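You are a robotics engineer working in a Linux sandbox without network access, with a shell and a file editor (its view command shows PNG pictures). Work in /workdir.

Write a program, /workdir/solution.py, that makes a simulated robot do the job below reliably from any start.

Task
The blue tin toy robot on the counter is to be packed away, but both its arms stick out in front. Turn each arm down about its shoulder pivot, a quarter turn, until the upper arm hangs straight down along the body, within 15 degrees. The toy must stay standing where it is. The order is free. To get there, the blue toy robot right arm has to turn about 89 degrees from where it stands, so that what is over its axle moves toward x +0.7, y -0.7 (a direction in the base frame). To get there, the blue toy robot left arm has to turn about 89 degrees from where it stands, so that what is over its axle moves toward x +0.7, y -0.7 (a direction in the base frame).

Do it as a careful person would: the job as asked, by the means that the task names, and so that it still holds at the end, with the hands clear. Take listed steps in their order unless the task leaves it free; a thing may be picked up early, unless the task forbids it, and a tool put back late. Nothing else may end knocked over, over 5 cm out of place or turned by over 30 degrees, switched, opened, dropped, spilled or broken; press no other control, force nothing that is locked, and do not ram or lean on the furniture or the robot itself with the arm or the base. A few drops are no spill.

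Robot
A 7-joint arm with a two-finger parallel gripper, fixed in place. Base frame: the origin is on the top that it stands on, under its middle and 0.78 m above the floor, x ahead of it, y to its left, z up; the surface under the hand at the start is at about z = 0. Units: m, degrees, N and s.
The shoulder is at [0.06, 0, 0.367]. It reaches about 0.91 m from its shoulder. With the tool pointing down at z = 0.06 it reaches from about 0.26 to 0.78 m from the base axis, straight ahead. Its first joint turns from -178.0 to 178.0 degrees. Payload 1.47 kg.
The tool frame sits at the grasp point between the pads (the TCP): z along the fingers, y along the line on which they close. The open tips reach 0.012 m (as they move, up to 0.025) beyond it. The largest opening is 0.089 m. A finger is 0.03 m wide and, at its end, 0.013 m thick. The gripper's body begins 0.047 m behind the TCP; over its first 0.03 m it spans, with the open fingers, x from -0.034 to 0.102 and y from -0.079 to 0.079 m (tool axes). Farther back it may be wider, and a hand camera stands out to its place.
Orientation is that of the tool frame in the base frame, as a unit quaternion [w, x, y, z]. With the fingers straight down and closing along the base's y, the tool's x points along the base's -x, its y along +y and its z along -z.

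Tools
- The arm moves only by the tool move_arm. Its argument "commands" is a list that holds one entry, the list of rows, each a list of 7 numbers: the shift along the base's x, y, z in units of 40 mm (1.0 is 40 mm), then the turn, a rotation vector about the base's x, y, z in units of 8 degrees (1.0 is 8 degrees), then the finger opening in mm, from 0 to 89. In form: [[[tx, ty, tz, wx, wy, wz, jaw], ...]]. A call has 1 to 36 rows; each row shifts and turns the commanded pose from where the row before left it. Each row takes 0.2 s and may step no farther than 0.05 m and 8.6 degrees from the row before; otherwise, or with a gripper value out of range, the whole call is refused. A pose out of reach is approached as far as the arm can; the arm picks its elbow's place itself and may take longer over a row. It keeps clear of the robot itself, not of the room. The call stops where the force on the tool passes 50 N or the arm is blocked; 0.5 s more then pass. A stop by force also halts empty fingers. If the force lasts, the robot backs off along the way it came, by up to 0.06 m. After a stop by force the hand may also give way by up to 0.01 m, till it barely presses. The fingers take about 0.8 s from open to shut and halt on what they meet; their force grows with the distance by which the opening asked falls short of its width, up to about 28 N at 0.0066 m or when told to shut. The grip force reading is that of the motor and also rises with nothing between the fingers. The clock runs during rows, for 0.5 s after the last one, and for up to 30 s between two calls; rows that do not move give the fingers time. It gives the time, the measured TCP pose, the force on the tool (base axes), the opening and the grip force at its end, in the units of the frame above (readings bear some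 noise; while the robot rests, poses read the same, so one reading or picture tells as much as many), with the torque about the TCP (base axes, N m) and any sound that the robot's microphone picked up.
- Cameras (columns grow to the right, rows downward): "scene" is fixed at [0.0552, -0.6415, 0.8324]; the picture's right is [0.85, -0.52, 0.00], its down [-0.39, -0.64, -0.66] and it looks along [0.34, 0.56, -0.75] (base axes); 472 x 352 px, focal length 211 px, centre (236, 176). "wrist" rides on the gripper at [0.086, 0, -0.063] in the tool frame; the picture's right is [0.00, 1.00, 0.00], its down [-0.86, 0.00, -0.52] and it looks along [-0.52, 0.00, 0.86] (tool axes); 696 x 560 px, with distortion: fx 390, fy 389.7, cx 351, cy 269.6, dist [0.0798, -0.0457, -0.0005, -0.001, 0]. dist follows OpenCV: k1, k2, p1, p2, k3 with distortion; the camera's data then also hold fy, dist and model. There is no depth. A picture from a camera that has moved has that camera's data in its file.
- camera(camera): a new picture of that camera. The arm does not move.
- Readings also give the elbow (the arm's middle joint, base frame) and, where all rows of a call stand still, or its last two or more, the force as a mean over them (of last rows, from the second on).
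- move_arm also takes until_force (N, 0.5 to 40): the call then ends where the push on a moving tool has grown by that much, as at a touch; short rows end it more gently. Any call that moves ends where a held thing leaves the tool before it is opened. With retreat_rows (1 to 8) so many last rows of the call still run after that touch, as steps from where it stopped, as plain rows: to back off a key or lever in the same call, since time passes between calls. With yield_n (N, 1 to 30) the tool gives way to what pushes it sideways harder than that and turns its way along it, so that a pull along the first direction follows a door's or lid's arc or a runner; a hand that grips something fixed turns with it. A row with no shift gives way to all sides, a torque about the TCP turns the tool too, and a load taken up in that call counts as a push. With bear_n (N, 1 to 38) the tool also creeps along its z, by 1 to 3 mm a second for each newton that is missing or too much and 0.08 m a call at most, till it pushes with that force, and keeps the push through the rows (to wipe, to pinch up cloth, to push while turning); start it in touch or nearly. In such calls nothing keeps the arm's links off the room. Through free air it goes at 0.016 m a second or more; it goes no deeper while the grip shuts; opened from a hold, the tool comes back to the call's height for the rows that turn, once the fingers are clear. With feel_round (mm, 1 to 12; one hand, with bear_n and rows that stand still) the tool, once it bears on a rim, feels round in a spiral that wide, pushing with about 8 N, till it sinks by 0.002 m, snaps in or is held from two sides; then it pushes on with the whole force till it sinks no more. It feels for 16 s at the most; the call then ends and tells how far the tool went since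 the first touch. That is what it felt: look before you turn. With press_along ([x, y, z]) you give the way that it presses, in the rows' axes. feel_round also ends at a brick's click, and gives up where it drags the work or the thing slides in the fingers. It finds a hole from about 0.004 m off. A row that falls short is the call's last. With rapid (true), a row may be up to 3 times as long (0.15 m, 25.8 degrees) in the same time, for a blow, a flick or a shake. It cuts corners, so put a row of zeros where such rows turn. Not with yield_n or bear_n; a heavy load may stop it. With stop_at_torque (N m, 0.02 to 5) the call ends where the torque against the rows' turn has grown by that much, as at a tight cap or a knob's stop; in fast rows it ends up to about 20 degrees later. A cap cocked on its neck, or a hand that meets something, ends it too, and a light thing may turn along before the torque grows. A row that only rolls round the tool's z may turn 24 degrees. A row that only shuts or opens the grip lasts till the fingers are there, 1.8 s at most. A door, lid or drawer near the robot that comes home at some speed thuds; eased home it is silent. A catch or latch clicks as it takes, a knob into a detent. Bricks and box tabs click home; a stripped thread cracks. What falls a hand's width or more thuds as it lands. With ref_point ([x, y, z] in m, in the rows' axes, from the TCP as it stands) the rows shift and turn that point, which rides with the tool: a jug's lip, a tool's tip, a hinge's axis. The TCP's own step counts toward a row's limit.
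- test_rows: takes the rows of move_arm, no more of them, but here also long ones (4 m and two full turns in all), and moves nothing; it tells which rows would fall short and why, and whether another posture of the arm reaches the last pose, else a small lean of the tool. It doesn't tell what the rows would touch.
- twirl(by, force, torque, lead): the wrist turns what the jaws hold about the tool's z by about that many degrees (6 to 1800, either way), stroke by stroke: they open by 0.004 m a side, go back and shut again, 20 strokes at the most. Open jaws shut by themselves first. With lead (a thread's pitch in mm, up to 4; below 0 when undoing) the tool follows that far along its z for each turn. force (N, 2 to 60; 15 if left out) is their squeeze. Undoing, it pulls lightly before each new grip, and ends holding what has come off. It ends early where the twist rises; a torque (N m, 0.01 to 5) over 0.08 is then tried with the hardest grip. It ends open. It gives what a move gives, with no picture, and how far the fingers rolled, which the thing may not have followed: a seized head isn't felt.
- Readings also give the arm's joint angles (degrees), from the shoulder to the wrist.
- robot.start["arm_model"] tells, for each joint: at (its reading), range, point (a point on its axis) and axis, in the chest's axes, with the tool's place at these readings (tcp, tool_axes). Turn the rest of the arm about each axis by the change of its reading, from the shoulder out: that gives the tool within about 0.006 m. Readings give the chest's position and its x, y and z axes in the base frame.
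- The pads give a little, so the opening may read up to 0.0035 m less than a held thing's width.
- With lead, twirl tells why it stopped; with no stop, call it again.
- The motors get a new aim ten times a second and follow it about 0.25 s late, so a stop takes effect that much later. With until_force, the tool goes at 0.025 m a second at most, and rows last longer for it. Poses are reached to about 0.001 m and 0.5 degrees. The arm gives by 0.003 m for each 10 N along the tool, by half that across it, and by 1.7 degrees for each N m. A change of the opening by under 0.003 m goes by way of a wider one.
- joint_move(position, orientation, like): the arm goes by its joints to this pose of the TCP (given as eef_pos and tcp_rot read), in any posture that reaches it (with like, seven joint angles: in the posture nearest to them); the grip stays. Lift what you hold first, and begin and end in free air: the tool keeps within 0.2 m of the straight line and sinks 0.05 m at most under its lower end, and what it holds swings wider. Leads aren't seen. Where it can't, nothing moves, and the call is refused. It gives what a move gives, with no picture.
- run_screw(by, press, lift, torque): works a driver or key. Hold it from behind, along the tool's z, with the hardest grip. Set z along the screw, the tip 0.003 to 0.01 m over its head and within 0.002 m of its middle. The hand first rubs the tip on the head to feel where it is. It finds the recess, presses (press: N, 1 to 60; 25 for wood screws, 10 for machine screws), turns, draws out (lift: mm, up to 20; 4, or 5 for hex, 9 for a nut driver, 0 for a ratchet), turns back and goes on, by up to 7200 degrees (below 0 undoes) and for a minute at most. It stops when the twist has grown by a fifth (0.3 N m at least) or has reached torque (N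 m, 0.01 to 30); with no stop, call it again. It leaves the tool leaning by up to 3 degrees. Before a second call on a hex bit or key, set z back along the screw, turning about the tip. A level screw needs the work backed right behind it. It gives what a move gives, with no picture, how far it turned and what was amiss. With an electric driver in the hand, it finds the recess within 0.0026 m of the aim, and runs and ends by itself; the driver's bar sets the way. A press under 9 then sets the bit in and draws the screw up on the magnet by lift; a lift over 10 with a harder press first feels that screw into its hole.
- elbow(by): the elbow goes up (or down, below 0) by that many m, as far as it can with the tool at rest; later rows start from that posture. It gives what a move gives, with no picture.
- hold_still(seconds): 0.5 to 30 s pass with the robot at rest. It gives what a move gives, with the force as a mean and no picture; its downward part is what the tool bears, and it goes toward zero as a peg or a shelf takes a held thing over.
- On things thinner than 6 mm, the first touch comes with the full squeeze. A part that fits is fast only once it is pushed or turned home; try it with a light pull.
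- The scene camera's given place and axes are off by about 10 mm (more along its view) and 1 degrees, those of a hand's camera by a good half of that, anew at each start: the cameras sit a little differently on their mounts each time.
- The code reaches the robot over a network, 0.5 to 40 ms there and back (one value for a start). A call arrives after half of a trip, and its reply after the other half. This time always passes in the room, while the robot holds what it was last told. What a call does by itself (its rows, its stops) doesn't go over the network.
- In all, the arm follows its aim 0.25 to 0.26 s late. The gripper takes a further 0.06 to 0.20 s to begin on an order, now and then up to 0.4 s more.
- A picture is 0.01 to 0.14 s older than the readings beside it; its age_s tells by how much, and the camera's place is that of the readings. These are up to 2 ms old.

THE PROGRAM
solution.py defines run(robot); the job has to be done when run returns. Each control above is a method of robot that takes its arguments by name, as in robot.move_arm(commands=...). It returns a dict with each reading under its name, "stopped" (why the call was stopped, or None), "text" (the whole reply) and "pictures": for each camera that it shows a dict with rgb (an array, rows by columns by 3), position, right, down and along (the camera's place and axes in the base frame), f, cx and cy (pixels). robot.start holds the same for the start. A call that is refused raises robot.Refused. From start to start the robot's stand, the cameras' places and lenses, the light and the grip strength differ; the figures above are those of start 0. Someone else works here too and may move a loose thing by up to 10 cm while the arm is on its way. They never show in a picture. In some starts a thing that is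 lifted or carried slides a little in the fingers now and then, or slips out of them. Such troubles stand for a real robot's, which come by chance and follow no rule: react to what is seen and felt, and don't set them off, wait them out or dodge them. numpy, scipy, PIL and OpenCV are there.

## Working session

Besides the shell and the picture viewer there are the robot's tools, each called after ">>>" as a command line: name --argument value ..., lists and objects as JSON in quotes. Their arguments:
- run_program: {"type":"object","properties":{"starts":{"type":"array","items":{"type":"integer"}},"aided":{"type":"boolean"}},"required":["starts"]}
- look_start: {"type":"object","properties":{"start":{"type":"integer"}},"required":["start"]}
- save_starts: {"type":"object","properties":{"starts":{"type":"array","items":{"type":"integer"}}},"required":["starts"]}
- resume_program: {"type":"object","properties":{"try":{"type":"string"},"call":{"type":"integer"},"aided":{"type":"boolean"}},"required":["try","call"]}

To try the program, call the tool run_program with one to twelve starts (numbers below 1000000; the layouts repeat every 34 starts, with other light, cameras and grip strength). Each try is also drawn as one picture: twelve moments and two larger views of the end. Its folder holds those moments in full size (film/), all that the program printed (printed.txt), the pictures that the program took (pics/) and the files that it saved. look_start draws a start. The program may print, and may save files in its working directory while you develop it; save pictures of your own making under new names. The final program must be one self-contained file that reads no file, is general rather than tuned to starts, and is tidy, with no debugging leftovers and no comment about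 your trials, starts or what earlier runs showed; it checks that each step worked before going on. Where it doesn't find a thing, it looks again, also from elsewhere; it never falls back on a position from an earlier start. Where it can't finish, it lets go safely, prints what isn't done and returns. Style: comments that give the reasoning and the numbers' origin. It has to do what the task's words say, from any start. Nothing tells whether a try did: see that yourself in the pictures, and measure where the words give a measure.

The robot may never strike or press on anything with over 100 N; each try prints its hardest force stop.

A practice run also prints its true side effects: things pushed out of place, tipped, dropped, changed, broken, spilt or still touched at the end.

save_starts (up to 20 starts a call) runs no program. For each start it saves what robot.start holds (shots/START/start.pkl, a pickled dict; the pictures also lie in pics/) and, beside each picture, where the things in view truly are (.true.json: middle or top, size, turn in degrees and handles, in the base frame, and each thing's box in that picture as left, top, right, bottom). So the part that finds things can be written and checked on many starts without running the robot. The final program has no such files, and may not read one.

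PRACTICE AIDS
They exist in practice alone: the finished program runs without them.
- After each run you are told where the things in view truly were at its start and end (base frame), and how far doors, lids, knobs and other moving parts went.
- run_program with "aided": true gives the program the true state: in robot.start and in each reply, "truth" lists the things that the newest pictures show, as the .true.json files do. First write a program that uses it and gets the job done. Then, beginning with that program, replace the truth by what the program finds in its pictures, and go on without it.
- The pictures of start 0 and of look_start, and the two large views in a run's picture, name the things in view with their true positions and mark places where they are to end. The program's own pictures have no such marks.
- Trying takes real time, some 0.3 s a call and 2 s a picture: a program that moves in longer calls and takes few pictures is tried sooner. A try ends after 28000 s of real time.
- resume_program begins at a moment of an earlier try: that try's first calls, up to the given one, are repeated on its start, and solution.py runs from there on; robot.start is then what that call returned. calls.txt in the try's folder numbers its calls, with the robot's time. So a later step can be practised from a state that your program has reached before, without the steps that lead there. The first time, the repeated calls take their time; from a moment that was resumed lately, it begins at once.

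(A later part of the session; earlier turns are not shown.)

>>> run_program --starts '[662490,794386,25648,797269,464073,509745,622651,284207,965894,56398,276484,380119]'

```text
start 662490: the program ran to its end; ended at 87 s after 45 calls; force stops 0; side effects: none; picture: runs/011_start662490/film.png
truly, at the start (base frame, m): blue toy robot right arm middle [0.518, -0.204, 0.203], turned to 89.1 degrees (shut 0.0, open 120.0); blue toy robot left arm middle [0.6, -0.122, 0.203], turned to 89.1 degrees (shut 0.0, open 120.0); spray bottle trigger middle [0.493, 0.266, 0.225], turned to -0.0 degrees (shut 0.0, open 20.0); lid middle [0.354, 0.368, 0.202], turned -45.0 degrees; spray bottle middle [0.467, 0.24, 0.135], turned -135.0 degrees; mouthwash bottle middle [0.354, 0.368, 0.107], turned -45.0 degrees; cotton bud box lid middle [0.329, 0.201, 0.042], turned 45.0 degrees; cotton bud box middle [0.329, 0.201, 0.02], turned 45.0 degrees; rubber duck middle [0.594, 0.141, 0.038], turned -115.0 degrees; tumbler middle [0.212, 0.354, 0.046], turned -45.0 degrees; toothpaste tube middle [0.269, 0.481, 0.083], turned -45.0 degrees; lid middle [0.198, 0.057, 0.048], turned -45.0 degrees; hairbrush middle [0.34, 0.028, 0.02], turned -143.0 degrees; soap pump middle [0.067, 0.378, 0.165], slid to -0.0 (shut 0.0, open 0.016); conditioner bottle middle [0.686, 0.035, 0.097], turned -45.0 degrees; soap pump collar middle [0.078, 0.389, 0.076], turned 45.0 degrees
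truly, at the end (base frame, m): blue toy robot right arm middle [0.498, -0.184, 0.175], turned to 7.1 degrees (shut 0.0, open 120.0); blue toy robot left arm middle [0.579, -0.102, 0.175], turned to 5.5 degrees (shut 0.0, open 120.0); winding key middle [0.468, -0.189, 0.135], turned to -0.0 degrees (shut 0.0, open 360.0); blue toy robot middle [0.539, -0.143, 0.145], turned 45.0 degrees; conditioner bottle flip lid middle [0.686, 0.035, 0.2], turned to -0.0 degrees (shut 0.0, open 150.0)
truly, parts that move: blue toy robot right arm turns from 0 (shut) to 120 (open) degrees: 89.1 at the start, 7.1 to 89.1 on the way, 7.1 at the end; blue toy robot left arm turns from 0 (shut) to 120 (open) degrees: 89.1 at the start, 5.5 to 89.1 on the way, 5.5 at the end; spray bottle trigger turns from 0 (shut) to 20 (open) degrees: -0 at the start, -0 to -0 on the way, -0 at the end; soap pump slides from 0 (shut) to 16 (open) mm: -0 at the start, -0 to -0 on the way, -0 at the end; winding key turns from 0 (shut) to 360 (open) degrees: -0 at the start, -0 to -0 on the way, -0 at the end; conditioner bottle flip lid turns from 0 (shut) to 150 (open) degrees: -0 at the start, -0 to -0 on the way, -0 at the end
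The toy's right arm is down, 7 degrees short of its stop.
The toy's left arm is down, 5 degrees short of its stop.

start 794386: the program ran to its end; ended at 83 s after 45 calls; force stops 0; side effects: none; picture: runs/011_start794386/film.png
truly, at the start (base frame, m): blue toy robot right arm middle [0.482, -0.098, 0.203], turned to 89.1 degrees (shut 0.0, open 120.0); blue toy robot left arm middle [0.564, -0.016, 0.203], turned to 89.1 degrees (shut 0.0, open 120.0); winding key middle [0.432, -0.083, 0.135], turned to -0.0 degrees (shut 0.0, open 360.0); blue toy robot middle [0.503, -0.037, 0.145], turned 45.0 degrees; conditioner bottle flip lid middle [0.65, 0.141, 0.2], turned to -0.0 degrees (shut 0.0, open 150.0)
truly, at the end (base frame, m): blue toy robot right arm middle [0.463, -0.078, 0.175], turned to 6.6 degrees (shut 0.0, open 120.0); blue toy robot left arm middle [0.544, 0.004, 0.175], turned to 6.6 degrees (shut 0.0, open 120.0); winding key middle [0.432, -0.083, 0.135], turned to -0.0 degrees (shut 0.0, open 360.0); blue toy robot middle [0.503, -0.037, 0.145], turned 45.0 degrees; conditioner bottle flip lid middle [0.65, 0.141, 0.2], turned to -0.0 degrees (shut 0.0, open 150.0)
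truly, parts that move: blue toy robot right arm turns from 0 (shut) to 120 (open) degrees: 89.1 at the start, 6.6 to 89.1 on the way, 6.6 at the end; blue toy robot left arm turns from 0 (shut) to 120 (open) degrees: 89.1 at the start, 6.6 to 89.1 on the way, 6.6 at the end; winding key turns from 0 (shut) to 360 (open) degrees: -0 at the start, -0 to -0 on the way, -0 at the end; conditioner bottle flip lid turns from 0 (shut) to 150 (open) degrees: -0 at the start, -0 to -0 on the way, -0 at the end; spray bottle trigger turns from 0 (shut) to 20 (open) degrees: -0 at the start, -0 to -0 on the way, -0 at the end
The toy's right arm is down, 6 degrees short of its stop.
The toy's left arm is down, 5 degrees short of its stop.

start 25648: the program ran to its end; ended at 86 s after 44 calls; force stops 0; side effects: none; picture: runs/011_start25648/film.png
truly, at the start (base frame, m): blue toy robot right arm middle [0.518, -0.133, 0.203], turned to 89.1 degrees (shut 0.0, open 120.0); blue toy robot left arm middle [0.6, -0.051, 0.203], turned to 89.1 degrees (shut 0.0, open 120.0); spray bottle trigger middle [0.493, 0.337, 0.225], turned to -0.0 degrees (shut 0.0, open 20.0); winding key middle [0.468, -0.118, 0.135], turned to -0.0 degrees (shut 0.0, open 360.0); blue toy robot middle [0.539, -0.072, 0.145], turned 45.0 degrees; conditioner bottle flip lid middle [0.686, 0.106, 0.2], turned to -0.0 degrees (shut 0.0, open 150.0); spray bottle middle [0.467, 0.311, 0.135], turned -135.0 degrees; hairbrush middle [0.34, 0.098, 0.02], turned -143.0 degrees; lid middle [0.198, 0.127, 0.048], turned -45.0 degrees; cotton bud box lid middle [0.329, 0.272, 0.042], turned 45.0 degrees; body butter jar middle [0.198, 0.127, 0.025], turned -45.0 degrees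; cotton bud box middle [0.329, 0.272, 0.02], turned 45.0 degrees
truly, at the end (base frame, m): blue toy robot right arm middle [0.498, -0.113, 0.175], turned to 6.8 degrees (shut 0.0, open 120.0); blue toy robot left arm middle [0.58, -0.032, 0.175], turned to 6.9 degrees (shut 0.0, open 120.0); winding key middle [0.468, -0.118, 0.135], turned to -0.0 degrees (shut 0.0, open 360.0); blue toy robot middle [0.539, -0.072, 0.145], turned 45.0 degrees; conditioner bottle flip lid middle [0.686, 0.106, 0.2], turned to -0.0 degrees (shut 0.0, open 150.0)
truly, parts that move: blue toy robot right arm turns from 0 (shut) to 120 (open) degrees: 89.1 at the start, 6.8 to 89.1 on the way, 6.8 at the end; blue toy robot left arm turns from 0 (shut) to 120 (open) degrees: 89.1 at the start, 6.9 to 89.1 on the way, 6.9 at the end; spray bottle trigger turns from 0 (shut) to 20 (open) degrees: -0 at the start, -0 to -0 on the way, -0 at the end; winding key turns from 0 (shut) to 360 (open) degrees: -0 at the start, -0 to -0 on the way, -0 at the end; conditioner bottle flip lid turns from 0 (shut) to 150 (open) degrees: -0 at the start, -0 to -0 on the way, -0 at the end
The toy's right arm is down, 6 degrees short of its stop.
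The toy's left arm is down, 7 degrees short of its stop.

start 797269: the program ran to its end; ended at 82 s after 44 calls; force stops 0; side effects: none; picture: runs/011_start797269/film.png
truly, at the start (base frame, m): blue toy robot right arm middle [0.518, -0.204, 0.203], turned to 89.1 degrees (shut 0.0, open 120.0); blue toy robot left arm middle [0.6, -0.122, 0.203], turned to 89.1 degrees (shut 0.0, open 120.0); blue toy robot middle [0.539, -0.143, 0.145], turned 45.0 degrees; winding key middle [0.468, -0.189, 0.135], turned to -0.0 degrees (shut 0.0, open 360.0); conditioner bottle flip lid middle [0.686, 0.035, 0.2], turned to -0.0 degrees (shut 0.0, open 150.0); spray bottle middle [0.467, 0.24, 0.135], turned -135.0 degrees; hairbrush middle [0.34, 0.028, 0.02], turned -143.0 degrees; lid middle [0.198, 0.057, 0.048], turned -45.0 degrees; cotton bud box lid middle [0.329, 0.202, 0.042], turned 45.0 degrees; body butter jar middle [0.198, 0.057, 0.025], turned -45.0 degrees; cotton bud box middle [0.329, 0.202, 0.02], turned 45.0 degrees; conditioner bottle middle [0.686, 0.035, 0.097], turned -45.0 degrees; rubber duck middle [0.594, 0.141, 0.038], turned -115.0 degrees
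truly, at the end (base frame, m): blue toy robot right arm middle [0.498, -0.184, 0.175], turned to 6.9 degrees (shut 0.0, open 120.0); blue toy robot left arm middle [0.58, -0.102, 0.175], turned to 6.6 degrees (shut 0.0, open 120.0); winding key middle [0.468, -0.189, 0.135], turned to -0.0 degrees (shut 0.0, open 360.0); blue toy robot middle [0.539, -0.143, 0.145], turned 45.0 degrees; conditioner bottle flip lid middle [0.686, 0.035, 0.2], turned to -0.0 degrees (shut 0.0, open 150.0)
truly, parts that move: blue toy robot right arm turns from 0 (shut) to 120 (open) degrees: 89.1 at the start, 6.9 to 89.1 on the way, 6.9 at the end; blue toy robot left arm turns from 0 (shut) to 120 (open) degrees: 89.1 at the start, 6.6 to 89.1 on the way, 6.6 at the end; winding key turns from 0 (shut) to 360 (open) degrees: -0 at the start, -0 to -0 on the way, -0 at the end; conditioner bottle flip lid turns from 0 (shut) to 150 (open) degrees: -0 at the start, -0 to -0 on the way, -0 at the end; spray bottle trigger turns from 0 (shut) to 20 (open) degrees: -0 at the start, -0 to -0 on the way, -0 at the end
The toy's right arm is down, 7 degrees short of its stop.
The toy's left arm is down, 6 degrees short of its stop.

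start 464073: the program ran to its end; ended at 82 s after 44 calls; force stops 0; side effects: none; picture: runs/011_start464073/film.png
truly, at the start (base frame, m): blue toy robot right arm middle [0.482, -0.098, 0.203], turned to 89.1 degrees (shut 0.0, open 120.0); blue toy robot left arm middle [0.564, -0.016, 0.203], turned to 89.1 degrees (shut 0.0, open 120.0); blue toy robot middle [0.503, -0.037, 0.145], turned 45.0 degrees; winding key middle [0.432, -0.083, 0.135], turned to -0.0 degrees (shut 0.0, open 360.0); conditioner bottle flip lid middle [0.65, 0.141, 0.2], turned to -0.0 degrees (shut 0.0, open 150.0); hairbrush middle [0.305, 0.134, 0.02], turned -143.0 degrees; spray bottle middle [0.431, 0.346, 0.135], turned -135.0 degrees; conditioner bottle middle [0.651, 0.141, 0.097], turned -45.0 degrees; cotton bud box lid middle [0.294, 0.308, 0.042], turned 45.0 degrees; cotton bud middle [0.312, 0.289, 0.006], turned 45.0 degrees; rubber duck middle [0.559, 0.247, 0.038], turned -115.0 degrees; lid middle [0.318, 0.474, 0.202], turned -45.0 degrees; cotton bud box middle [0.294, 0.308, 0.02], turned 45.0 degrees
truly, at the end (base frame, m): blue toy robot right arm middle [0.463, -0.078, 0.175], turned to 6.7 degrees (shut 0.0, open 120.0); blue toy robot left arm middle [0.545, 0.003, 0.175], turned to 8.0 degrees (shut 0.0, open 120.0); winding key middle [0.432, -0.083, 0.135], turned to -0.0 degrees (shut 0.0, open 360.0); blue toy robot middle [0.503, -0.037, 0.145], turned 45.0 degrees; conditioner bottle flip lid middle [0.65, 0.141, 0.2], turned to -0.0 degrees (shut 0.0, open 150.0)
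truly, parts that move: blue toy robot right arm turns from 0 (shut) to 120 (open) degrees: 89.1 at the start, 6.7 to 89.1 on the way, 6.7 at the end; blue toy robot left arm turns from 0 (shut) to 120 (open) degrees: 89.1 at the start, 8 to 89.1 on the way, 8 at the end; winding key turns from 0 (shut) to 360 (open) degrees: -0 at the start, -0 to -0 on the way, -0 at the end; conditioner bottle flip lid turns from 0 (shut) to 150 (open) degrees: -0 at the start, -0 to -0 on the way, -0 at the end; spray bottle trigger turns from 0 (shut) to 20 (open) degrees: -0 at the start, -0 to -0 on the way, -0 at the end
The toy's right arm is down, 6 degrees short of its stop.
The toy's left arm is down, 7 degrees short of its stop.

start 509745: the program ran to its end; ended at 87 s after 44 calls; force stops 0; side effects: none; picture: runs/011_start509745/film.png
truly, at the start (base frame, m): blue toy robot right arm middle [0.518, -0.133, 0.203], turned to 89.1 degrees (shut 0.0, open 120.0); blue toy robot left arm middle [0.6, -0.051, 0.203], turned to 89.1 degrees (shut 0.0, open 120.0); spray bottle trigger middle [0.493, 0.337, 0.225], turned to -0.0 degrees (shut 0.0, open 20.0); lid middle [0.354, 0.438, 0.202], turned -45.0 degrees; spray bottle middle [0.467, 0.311, 0.135], turned -135.0 degrees; mouthwash bottle middle [0.354, 0.438, 0.107], turned -45.0 degrees; conditioner bottle flip lid middle [0.686, 0.106, 0.2], turned to -0.0 degrees (shut 0.0, open 150.0); cotton bud box lid middle [0.329, 0.272, 0.042], turned 45.0 degrees; rubber duck middle [0.594, 0.212, 0.038], turned -115.0 degrees
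truly, at the end (base frame, m): blue toy robot right arm middle [0.498, -0.114, 0.175], turned to 8.0 degrees (shut 0.0, open 120.0); blue toy robot left arm middle [0.58, -0.032, 0.175], turned to 7.1 degrees (shut 0.0, open 120.0); winding key middle [0.468, -0.118, 0.135], turned to -0.0 degrees (shut 0.0, open 360.0); blue toy robot middle [0.539, -0.072, 0.145], turned 45.0 degrees; conditioner bottle flip lid middle [0.686, 0.106, 0.2], turned to -0.0 degrees (shut 0.0, open 150.0)
truly, parts that move: blue toy robot right arm turns from 0 (shut) to 120 (open) degrees: 89.1 at the start, 8 to 89.1 on the way, 8 at the end; blue toy robot left arm turns from 0 (shut) to 120 (open) degrees: 89.1 at the start, 7.1 to 89.1 on the way, 7.1 at the end; spray bottle trigger turns from 0 (shut) to 20 (open) degrees: -0 at the start, -0 to -0 on the way, -0 at the end; conditioner bottle flip lid turns from 0 (shut) to 150 (open) degrees: -0 at the start, -0 to -0 on the way, -0 at the end; winding key turns from 0 (shut) to 360 (open) degrees: -0 at the start, -0 to -0 on the way, -0 at the end
The toy's right arm is down, 8 degrees short of its stop.
The toy's left arm is down, 6 degrees short of its stop.

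start 622651: the program ran to its end; ended at 86 s after 45 calls; force stops 0; side effects: none; picture: runs/011_start622651/film.png
truly, at the start (base frame, m): blue toy robot right arm middle [0.518, -0.204, 0.203], turned to 89.1 degrees (shut 0.0, open 120.0); blue toy robot left arm middle [0.6, -0.122, 0.203], turned to 89.1 degrees (shut 0.0, open 120.0); spray bottle trigger middle [0.493, 0.266, 0.225], turned to -0.0 degrees (shut 0.0, open 20.0); lid middle [0.354, 0.368, 0.202], turned -45.0 degrees; spray bottle middle [0.467, 0.24, 0.135], turned -135.0 degrees; cotton bud box lid middle [0.329, 0.202, 0.042], turned 45.0 degrees; mouthwash bottle middle [0.354, 0.368, 0.107], turned -45.0 degrees; cotton bud box middle [0.329, 0.202, 0.02], turned 45.0 degrees; conditioner bottle flip lid middle [0.686, 0.035, 0.2], turned to -0.0 degrees (shut 0.0, open 150.0); lid middle [0.198, 0.057, 0.048], turned -45.0 degrees; hairbrush middle [0.34, 0.028, 0.02], turned -143.0 degrees; rubber duck middle [0.594, 0.141, 0.038], turned -115.0 degrees; tumbler middle [0.212, 0.354, 0.046], turned -45.0 degrees; body butter jar middle [0.198, 0.057, 0.025], turned -45.0 degrees; soap pump middle [0.067, 0.378, 0.165], slid to -0.0 (shut 0.0, open 0.016); blue toy robot middle [0.539, -0.143, 0.145], turned 45.0 degrees
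truly, at the end (base frame, m): blue toy robot right arm middle [0.498, -0.183, 0.175], turned to 5.6 degrees (shut 0.0, open 120.0); blue toy robot left arm middle [0.58, -0.102, 0.175], turned to 6.5 degrees (shut 0.0, open 120.0); winding key middle [0.468, -0.189, 0.135], turned to -0.0 degrees (shut 0.0, open 360.0); blue toy robot middle [0.539, -0.143, 0.145], turned 45.0 degrees; conditioner bottle flip lid middle [0.686, 0.035, 0.2], turned to -0.0 degrees (shut 0.0, open 150.0)
truly, parts that move: blue toy robot right arm turns from 0 (shut) to 120 (open) degrees: 89.1 at the start, 5.6 to 89.1 on the way, 5.6 at the end; blue toy robot left arm turns from 0 (shut) to 120 (open) degrees: 89.1 at the start, 6.5 to 89.1 on the way, 6.5 at the end; spray bottle trigger turns from 0 (shut) to 20 (open) degrees: -0 at the start, -0 to -0 on the way, -0 at the end; conditioner bottle flip lid turns from 0 (shut) to 150 (open) degrees: -0 at the start, -0 to -0 on the way, -0 at the end; soap pump slides from 0 (shut) to 16 (open) mm: -0 at the start, -0 to -0 on the way, -0 at the end; winding key turns from 0 (shut) to 360 (open) degrees: -0 at the start, -0 to -0 on the way, -0 at the end
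The toy's right arm is down, 5 degrees short of its stop.
The toy's left arm is down, 6 degrees short of its stop.

start 284207: the program ran to its end; ended at 81 s after 45 calls; force stops 0; side effects: none; picture: runs/011_start284207/film.png
truly, at the start (base frame, m): blue toy robot right arm middle [0.482, -0.098, 0.203], turned to 89.1 degrees (shut 0.0, open 120.0); blue toy robot left arm middle [0.564, -0.016, 0.203], turned to 89.1 degrees (shut 0.0, open 120.0); winding key middle [0.432, -0.083, 0.135], turned to -0.0 degrees (shut 0.0, open 360.0); blue toy robot middle [0.503, -0.037, 0.145], turned 45.0 degrees; conditioner bottle flip lid middle [0.65, 0.141, 0.2], turned to -0.0 degrees (shut 0.0, open 150.0)
truly, at the end (base frame, m): blue toy robot right arm middle [0.462, -0.078, 0.175], turned to 6.0 degrees (shut 0.0, open 120.0); blue toy robot left arm middle [0.544, 0.004, 0.175], turned to 5.3 degrees (shut 0.0, open 120.0); winding key middle [0.432, -0.083, 0.135], turned to -0.0 degrees (shut 0.0, open 360.0); blue toy robot middle [0.503, -0.037, 0.145], turned 45.0 degrees; conditioner bottle flip lid middle [0.65, 0.141, 0.2], turned to -0.0 degrees (shut 0.0, open 150.0)
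truly, parts that move: blue toy robot right arm turns from 0 (shut) to 120 (open) degrees: 89.1 at the start, 6 to 89.1 on the way, 6 at the end; blue toy robot left arm turns from 0 (shut) to 120 (open) degrees: 89.1 at the start, 5.3 to 89.1 on the way, 5.3 at the end; winding key turns from 0 (shut) to 360 (open) degrees: -0 at the start, -0 to -0 on the way, -0 at the end; conditioner bottle flip lid turns from 0 (shut) to 150 (open) degrees: -0 at the start, -0 to -0 on the way, -0 at the end; spray bottle trigger turns from 0 (shut) to 20 (open) degrees: -0 at the start, -0 to -0 on the way, -0 at the end
The toy's right arm is down, 6 degrees short of its stop.
The toy's left arm is down, 4 degrees short of its stop.

start 965894: the program ran to its end; ended at 84 s after 44 calls; force stops 0; side effects: none; picture: runs/011_start965894/film.png
truly, at the start (base frame, m): blue toy robot right arm middle [0.518, -0.133, 0.203], turned to 89.1 degrees (shut 0.0, open 120.0); blue toy robot left arm middle [0.6, -0.051, 0.203], turned to 89.1 degrees (shut 0.0, open 120.0); spray bottle middle [0.467, 0.311, 0.135], turned -135.0 degrees; lid middle [0.354, 0.438, 0.202], turned -45.0 degrees; conditioner bottle flip lid middle [0.686, 0.106, 0.2], turned to -0.0 degrees (shut 0.0, open 150.0); cotton bud box lid middle [0.329, 0.272, 0.042], turned 45.0 degrees; cotton bud box middle [0.329, 0.272, 0.02], turned 45.0 degrees; blue toy robot middle [0.539, -0.072, 0.145], turned 45.0 degrees; hairbrush middle [0.34, 0.098, 0.02], turned -143.0 degrees; rubber duck middle [0.594, 0.212, 0.038], turned -115.0 degrees; mouthwash bottle middle [0.354, 0.438, 0.107], turned -45.0 degrees; conditioner bottle middle [0.686, 0.106, 0.097], turned -45.0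 degrees; winding key middle [0.468, -0.118, 0.135], turned to -0.0 degrees (shut 0.0, open 360.0); lid middle [0.198, 0.127, 0.048], turned -45.0 degrees; body butter jar middle [0.198, 0.127, 0.025], turned -45.0 degrees; toothbrush middle [0.163, 0.247, 0.008], turned 53.0 degrees
truly, at the end (base frame, m): blue toy robot right arm middle [0.499, -0.114, 0.175], turned to 8.5 degrees (shut 0.0, open 120.0); blue toy robot left arm middle [0.579, -0.031, 0.175], turned to 5.2 degrees (shut 0.0, open 120.0); winding key middle [0.468, -0.118, 0.135], turned to -0.0 degrees (shut 0.0, open 360.0); blue toy robot middle [0.539, -0.072, 0.145], turned 45.0 degrees; conditioner bottle flip lid middle [0.686, 0.106, 0.2], turned to -0.0 degrees (shut 0.0, open 150.0)
truly, parts that move: blue toy robot right arm turns from 0 (shut) to 120 (open) degrees: 89.1 at the start, 8.5 to 89.1 on the way, 8.5 at the end; blue toy robot left arm turns from 0 (shut) to 120 (open) degrees: 89.1 at the start, 5.2 to 89.1 on the way, 5.2 at the end; conditioner bottle flip lid turns from 0 (shut) to 150 (open) degrees: -0 at the start, -0 to -0 on the way, -0 at the end; winding key turns from 0 (shut) to 360 (open) degrees: -0 at the start, -0 to -0 on the way, -0 at the end; spray bottle trigger turns from 0 (shut) to 20 (open) degrees: -0 at the start, -0 to -0 on the way, -0 at the end
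The toy's right arm is down, 8 degrees short of its stop.
The toy's left arm is down, 4 degrees short of its stop.

start 56398: the program ran to its end; ended at 87 s after 46 calls; force stops 0; side effects: none; picture: runs/011_start56398/film.png
truly, at the start (base frame, m): blue toy robot right arm middle [0.518, -0.133, 0.203], turned to 89.1 degrees (shut 0.0, open 120.0); blue toy robot left arm middle [0.6, -0.051, 0.203], turned to 89.1 degrees (shut 0.0, open 120.0); winding key middle [0.468, -0.118, 0.135], turned to -0.0 degrees (shut 0.0, open 360.0); blue toy robot middle [0.539, -0.072, 0.145], turned 45.0 degrees; conditioner bottle flip lid middle [0.686, 0.106, 0.2], turned to -0.0 degrees (shut 0.0, open 150.0); hairbrush middle [0.34, 0.098, 0.02], turned -143.0 degrees; lid middle [0.198, 0.127, 0.048], turned -45.0 degrees; conditioner bottle middle [0.686, 0.106, 0.097], turned -45.0 degrees; body butter jar middle [0.198, 0.127, 0.025], turned -45.0 degrees; spray bottle middle [0.467, 0.311, 0.135], turned -135.0 degrees; cotton bud box lid middle [0.329, 0.272, 0.042], turned 45.0 degrees; cotton bud middle [0.347, 0.254, 0.006], turned 45.0 degrees; cotton bud middle [0.344, 0.259, 0.006], turned 45.0 degrees; cotton bud middle [0.338, 0.261, 0.006], turned 45.0 degrees; rubber duck middle [0.594, 0.212, 0.038], turned -115.0 degrees; cotton bud box middle [0.329, 0.272, 0.02], turned 45.0 degrees
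truly, at the end (base frame, m): blue toy robot right arm middle [0.498, -0.113, 0.175], turned to 7.4 degrees (shut 0.0, open 120.0); blue toy robot left arm middle [0.58, -0.032, 0.175], turned to 7.0 degrees (shut 0.0, open 120.0); winding key middle [0.468, -0.118, 0.135], turned to -0.0 degrees (shut 0.0, open 360.0); blue toy robot middle [0.539, -0.072, 0.145], turned 45.0 degrees; conditioner bottle flip lid middle [0.686, 0.106, 0.2], turned to -0.0 degrees (shut 0.0, open 150.0)
truly, parts that move: blue toy robot right arm turns from 0 (shut) to 120 (open) degrees: 89.1 at the start, 7.4 to 89.1 on the way, 7.4 at the end; blue toy robot left arm turns from 0 (shut) to 120 (open) degrees: 89.1 at the start, 7 to 89.1 on the way, 7 at the end; winding key turns from 0 (shut) to 360 (open) degrees: -0 at the start, -0 to -0 on the way, -0 at the end; conditioner bottle flip lid turns from 0 (shut) to 150 (open) degrees: -0 at the start, -0 to -0 on the way, -0 at the end; spray bottle trigger turns from 0 (shut) to 20 (open) degrees: -0 at the start, -0 to -0 on the way, -0 at the end
The toy's right arm is down, 7 degrees short of its stop.
The toy's left arm is down, 6 degrees short of its stop.

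start 276484: the program ran to its end; ended at 83 s after 44 calls; force stops 0; side effects: none; picture: runs/011_start276484/film.png
truly, at the start (base frame, m): blue toy robot right arm middle [0.518, -0.133, 0.203], turned to 89.1 degrees (shut 0.0, open 120.0); blue toy robot left arm middle [0.6, -0.051, 0.203], turned to 89.1 degrees (shut 0.0, open 120.0); winding key middle [0.468, -0.118, 0.135], turned to -0.0 degrees (shut 0.0, open 360.0); blue toy robot middle [0.539, -0.072, 0.145], turned 45.0 degrees
truly, at the end (base frame, m): blue toy robot right arm middle [0.498, -0.113, 0.175], turned to 7.3 degrees (shut 0.0, open 120.0); blue toy robot left arm middle [0.58, -0.031, 0.175], turned to 6.7 degrees (shut 0.0, open 120.0); winding key middle [0.468, -0.118, 0.135], turned to -0.0 degrees (shut 0.0, open 360.0); blue toy robot middle [0.539, -0.072, 0.145], turned 45.0 degrees; conditioner bottle flip lid middle [0.686, 0.106, 0.2], turned to -0.0 degrees (shut 0.0, open 150.0)
truly, parts that move: blue toy robot right arm turns from 0 (shut) to 120 (open) degrees: 89.1 at the start, 7.3 to 89.1 on the way, 7.3 at the end; blue toy robot left arm turns from 0 (shut) to 120 (open) degrees: 89.1 at the start, 6.7 to 89.1 on the way, 6.7 at the end; winding key turns from 0 (shut) to 360 (open) degrees: -0 at the start, -0 to -0 on the way, -0 at the end; conditioner bottle flip lid turns from 0 (shut) to 150 (open) degrees: -0 at the start, -0 to -0 on the way, -0 at the end; spray bottle trigger turns from 0 (shut) to 20 (open) degrees: -0 at the start, -0 to -0 on the way, -0 at the end
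The toy's right arm is down, 7 degrees short of its stop.
The toy's left arm is down, 6 degrees short of its stop.

start 380119: the program ran to its end; ended at 86 s after 44 calls; force stops 0; side effects: none; picture: runs/011_start380119/film.png
truly, at the start (base frame, m): blue toy robot right arm middle [0.518, -0.133, 0.203], turned to 89.1 degrees (shut 0.0, open 120.0); blue toy robot left arm middle [0.6, -0.051, 0.203], turned to 89.1 degrees (shut 0.0, open 120.0); spray bottle trigger middle [0.493, 0.337, 0.225], turned to -0.0 degrees (shut 0.0, open 20.0); lid middle [0.354, 0.438, 0.202], turned -45.0 degrees; spray bottle middle [0.467, 0.311, 0.135], turned -135.0 degrees; conditioner bottle flip lid middle [0.686, 0.106, 0.2], turned to -0.0 degrees (shut 0.0, open 150.0); blue toy robot middle [0.539, -0.072, 0.145], turned 45.0 degrees; winding key middle [0.468, -0.118, 0.135], turned to -0.0 degrees (shut 0.0, open 360.0); cotton bud box lid middle [0.329, 0.272, 0.042], turned 45.0 degrees; lid middle [0.198, 0.127, 0.048], turned -45.0 degrees; hairbrush middle [0.34, 0.098, 0.02], turned -143.0 degrees; cotton bud box middle [0.329, 0.272, 0.02], turned 45.0 degrees
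truly, at the end (base frame, m): blue toy robot right arm middle [0.498, -0.113, 0.175], turned to 7.3 degrees (shut 0.0, open 120.0); blue toy robot left arm middle [0.58, -0.032, 0.175], turned to 7.0 degrees (shut 0.0, open 120.0); winding key middle [0.468, -0.118, 0.135], turned to -0.0 degrees (shut 0.0, open 360.0); blue toy robot middle [0.539, -0.072, 0.145], turned 45.0 degrees; conditioner bottle flip lid middle [0.686, 0.106, 0.2], turned to -0.0 degrees (shut 0.0, open 150.0)
truly, parts that move: blue toy robot right arm turns from 0 (shut) to 120 (open) degrees: 89.1 at the start, 7.3 to 89.1 on the way, 7.3 at the end; blue toy robot left arm turns from 0 (shut) to 120 (open) degrees: 89.1 at the start, 7 to 89.1 on the way, 7 at the end; spray bottle trigger turns from 0 (shut) to 20 (open) degrees: -0 at the start, -0 to -0 on the way, -0 at the end; conditioner bottle flip lid turns from 0 (shut) to 150 (open) degrees: -0 at the start, -0 to -0 on the way, -0 at the end; winding key turns from 0 (shut) to 360 (open) degrees: -0 at the start, -0 to -0 on the way, -0 at the end
The toy's right arm is down, 7 degrees short of its stop.
The toy's left arm is down, 6 degrees short of its stop.
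```

```bash
cd /workdir && cmp solution.py runs/011_start380119/solution.py && echo same && python3 - <<'EOF'
import glob, numpy as np
from PIL import Image, ImageDraw
tiles=[]
for r in sorted(glob.glob('runs/011_*')):
    f=sorted(glob.glob(r+'/pics/*wrist.png'))[-2]
    im=Image.open(f).convert('RGB').crop((250,0,510,340)).rotate(180)
    ImageDraw.Draw(im).text((4,4),r.split('start')[1],fill=(255,255,0))
    tiles.append(np.array(im))
Image.fromarray(np.vstack([np.hstack(tiles[:6]),np.hstack(tiles[6:])])).save('final_sides.png')
EOF
```

```text
same
```

View /workdir/final_sides.png

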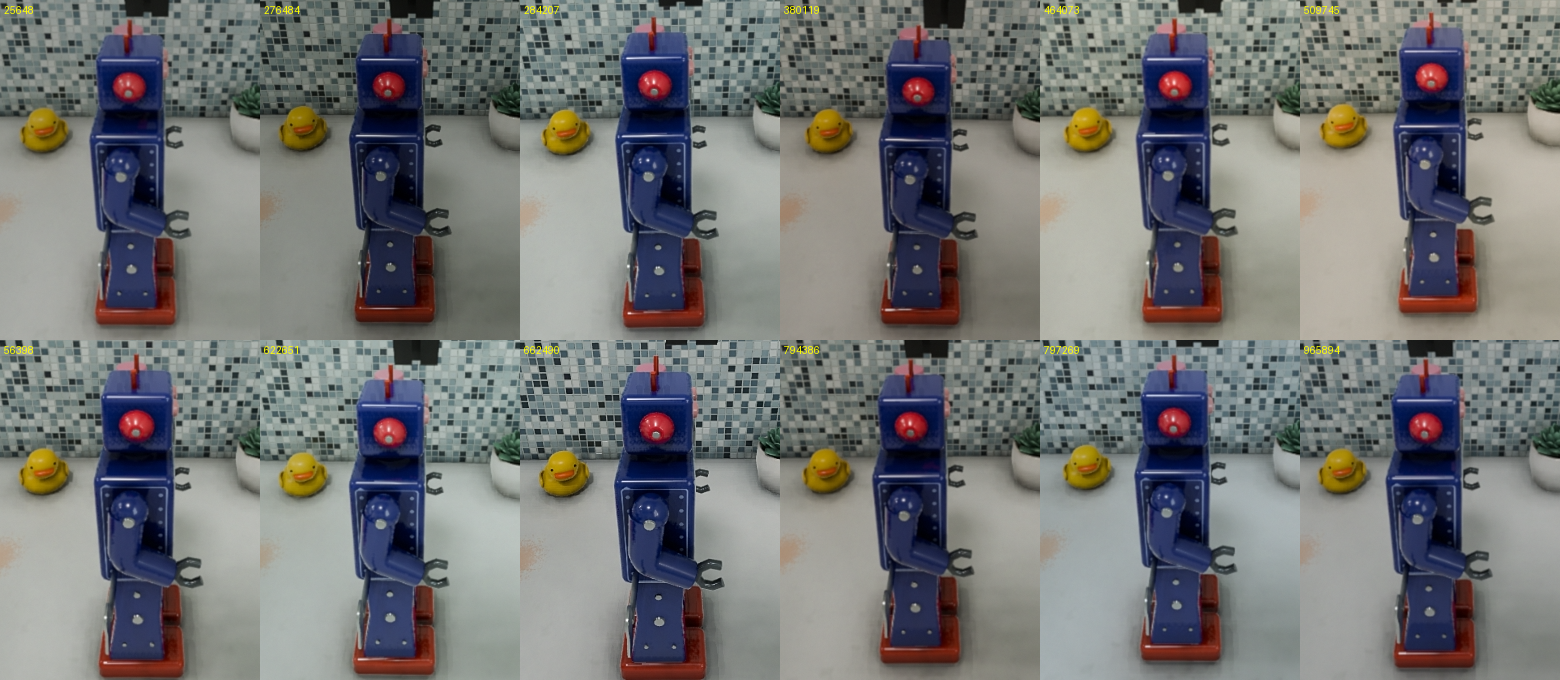

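View /workdir/runs/011_start965894/film.png

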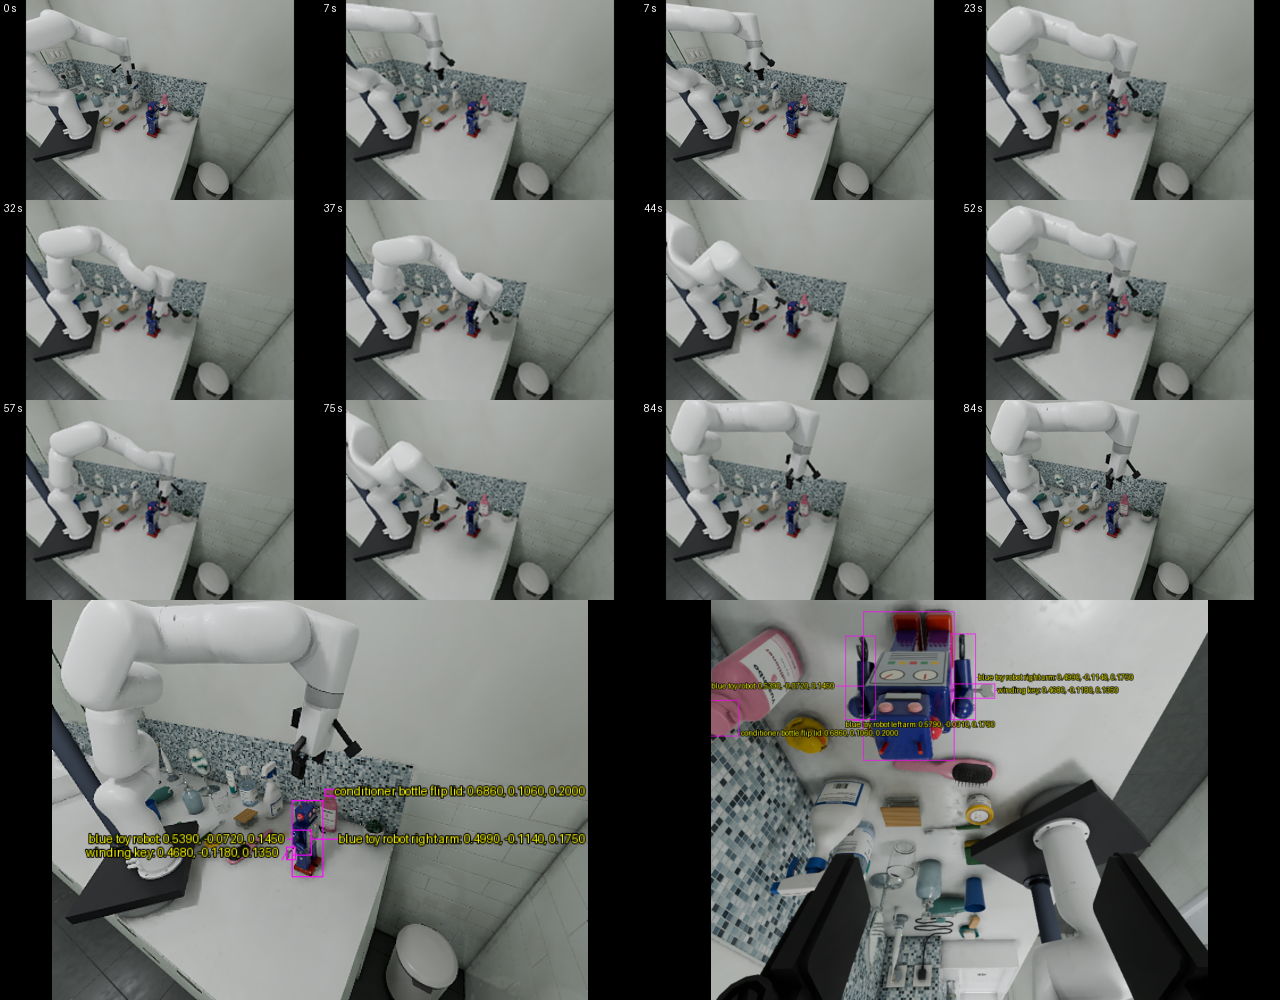

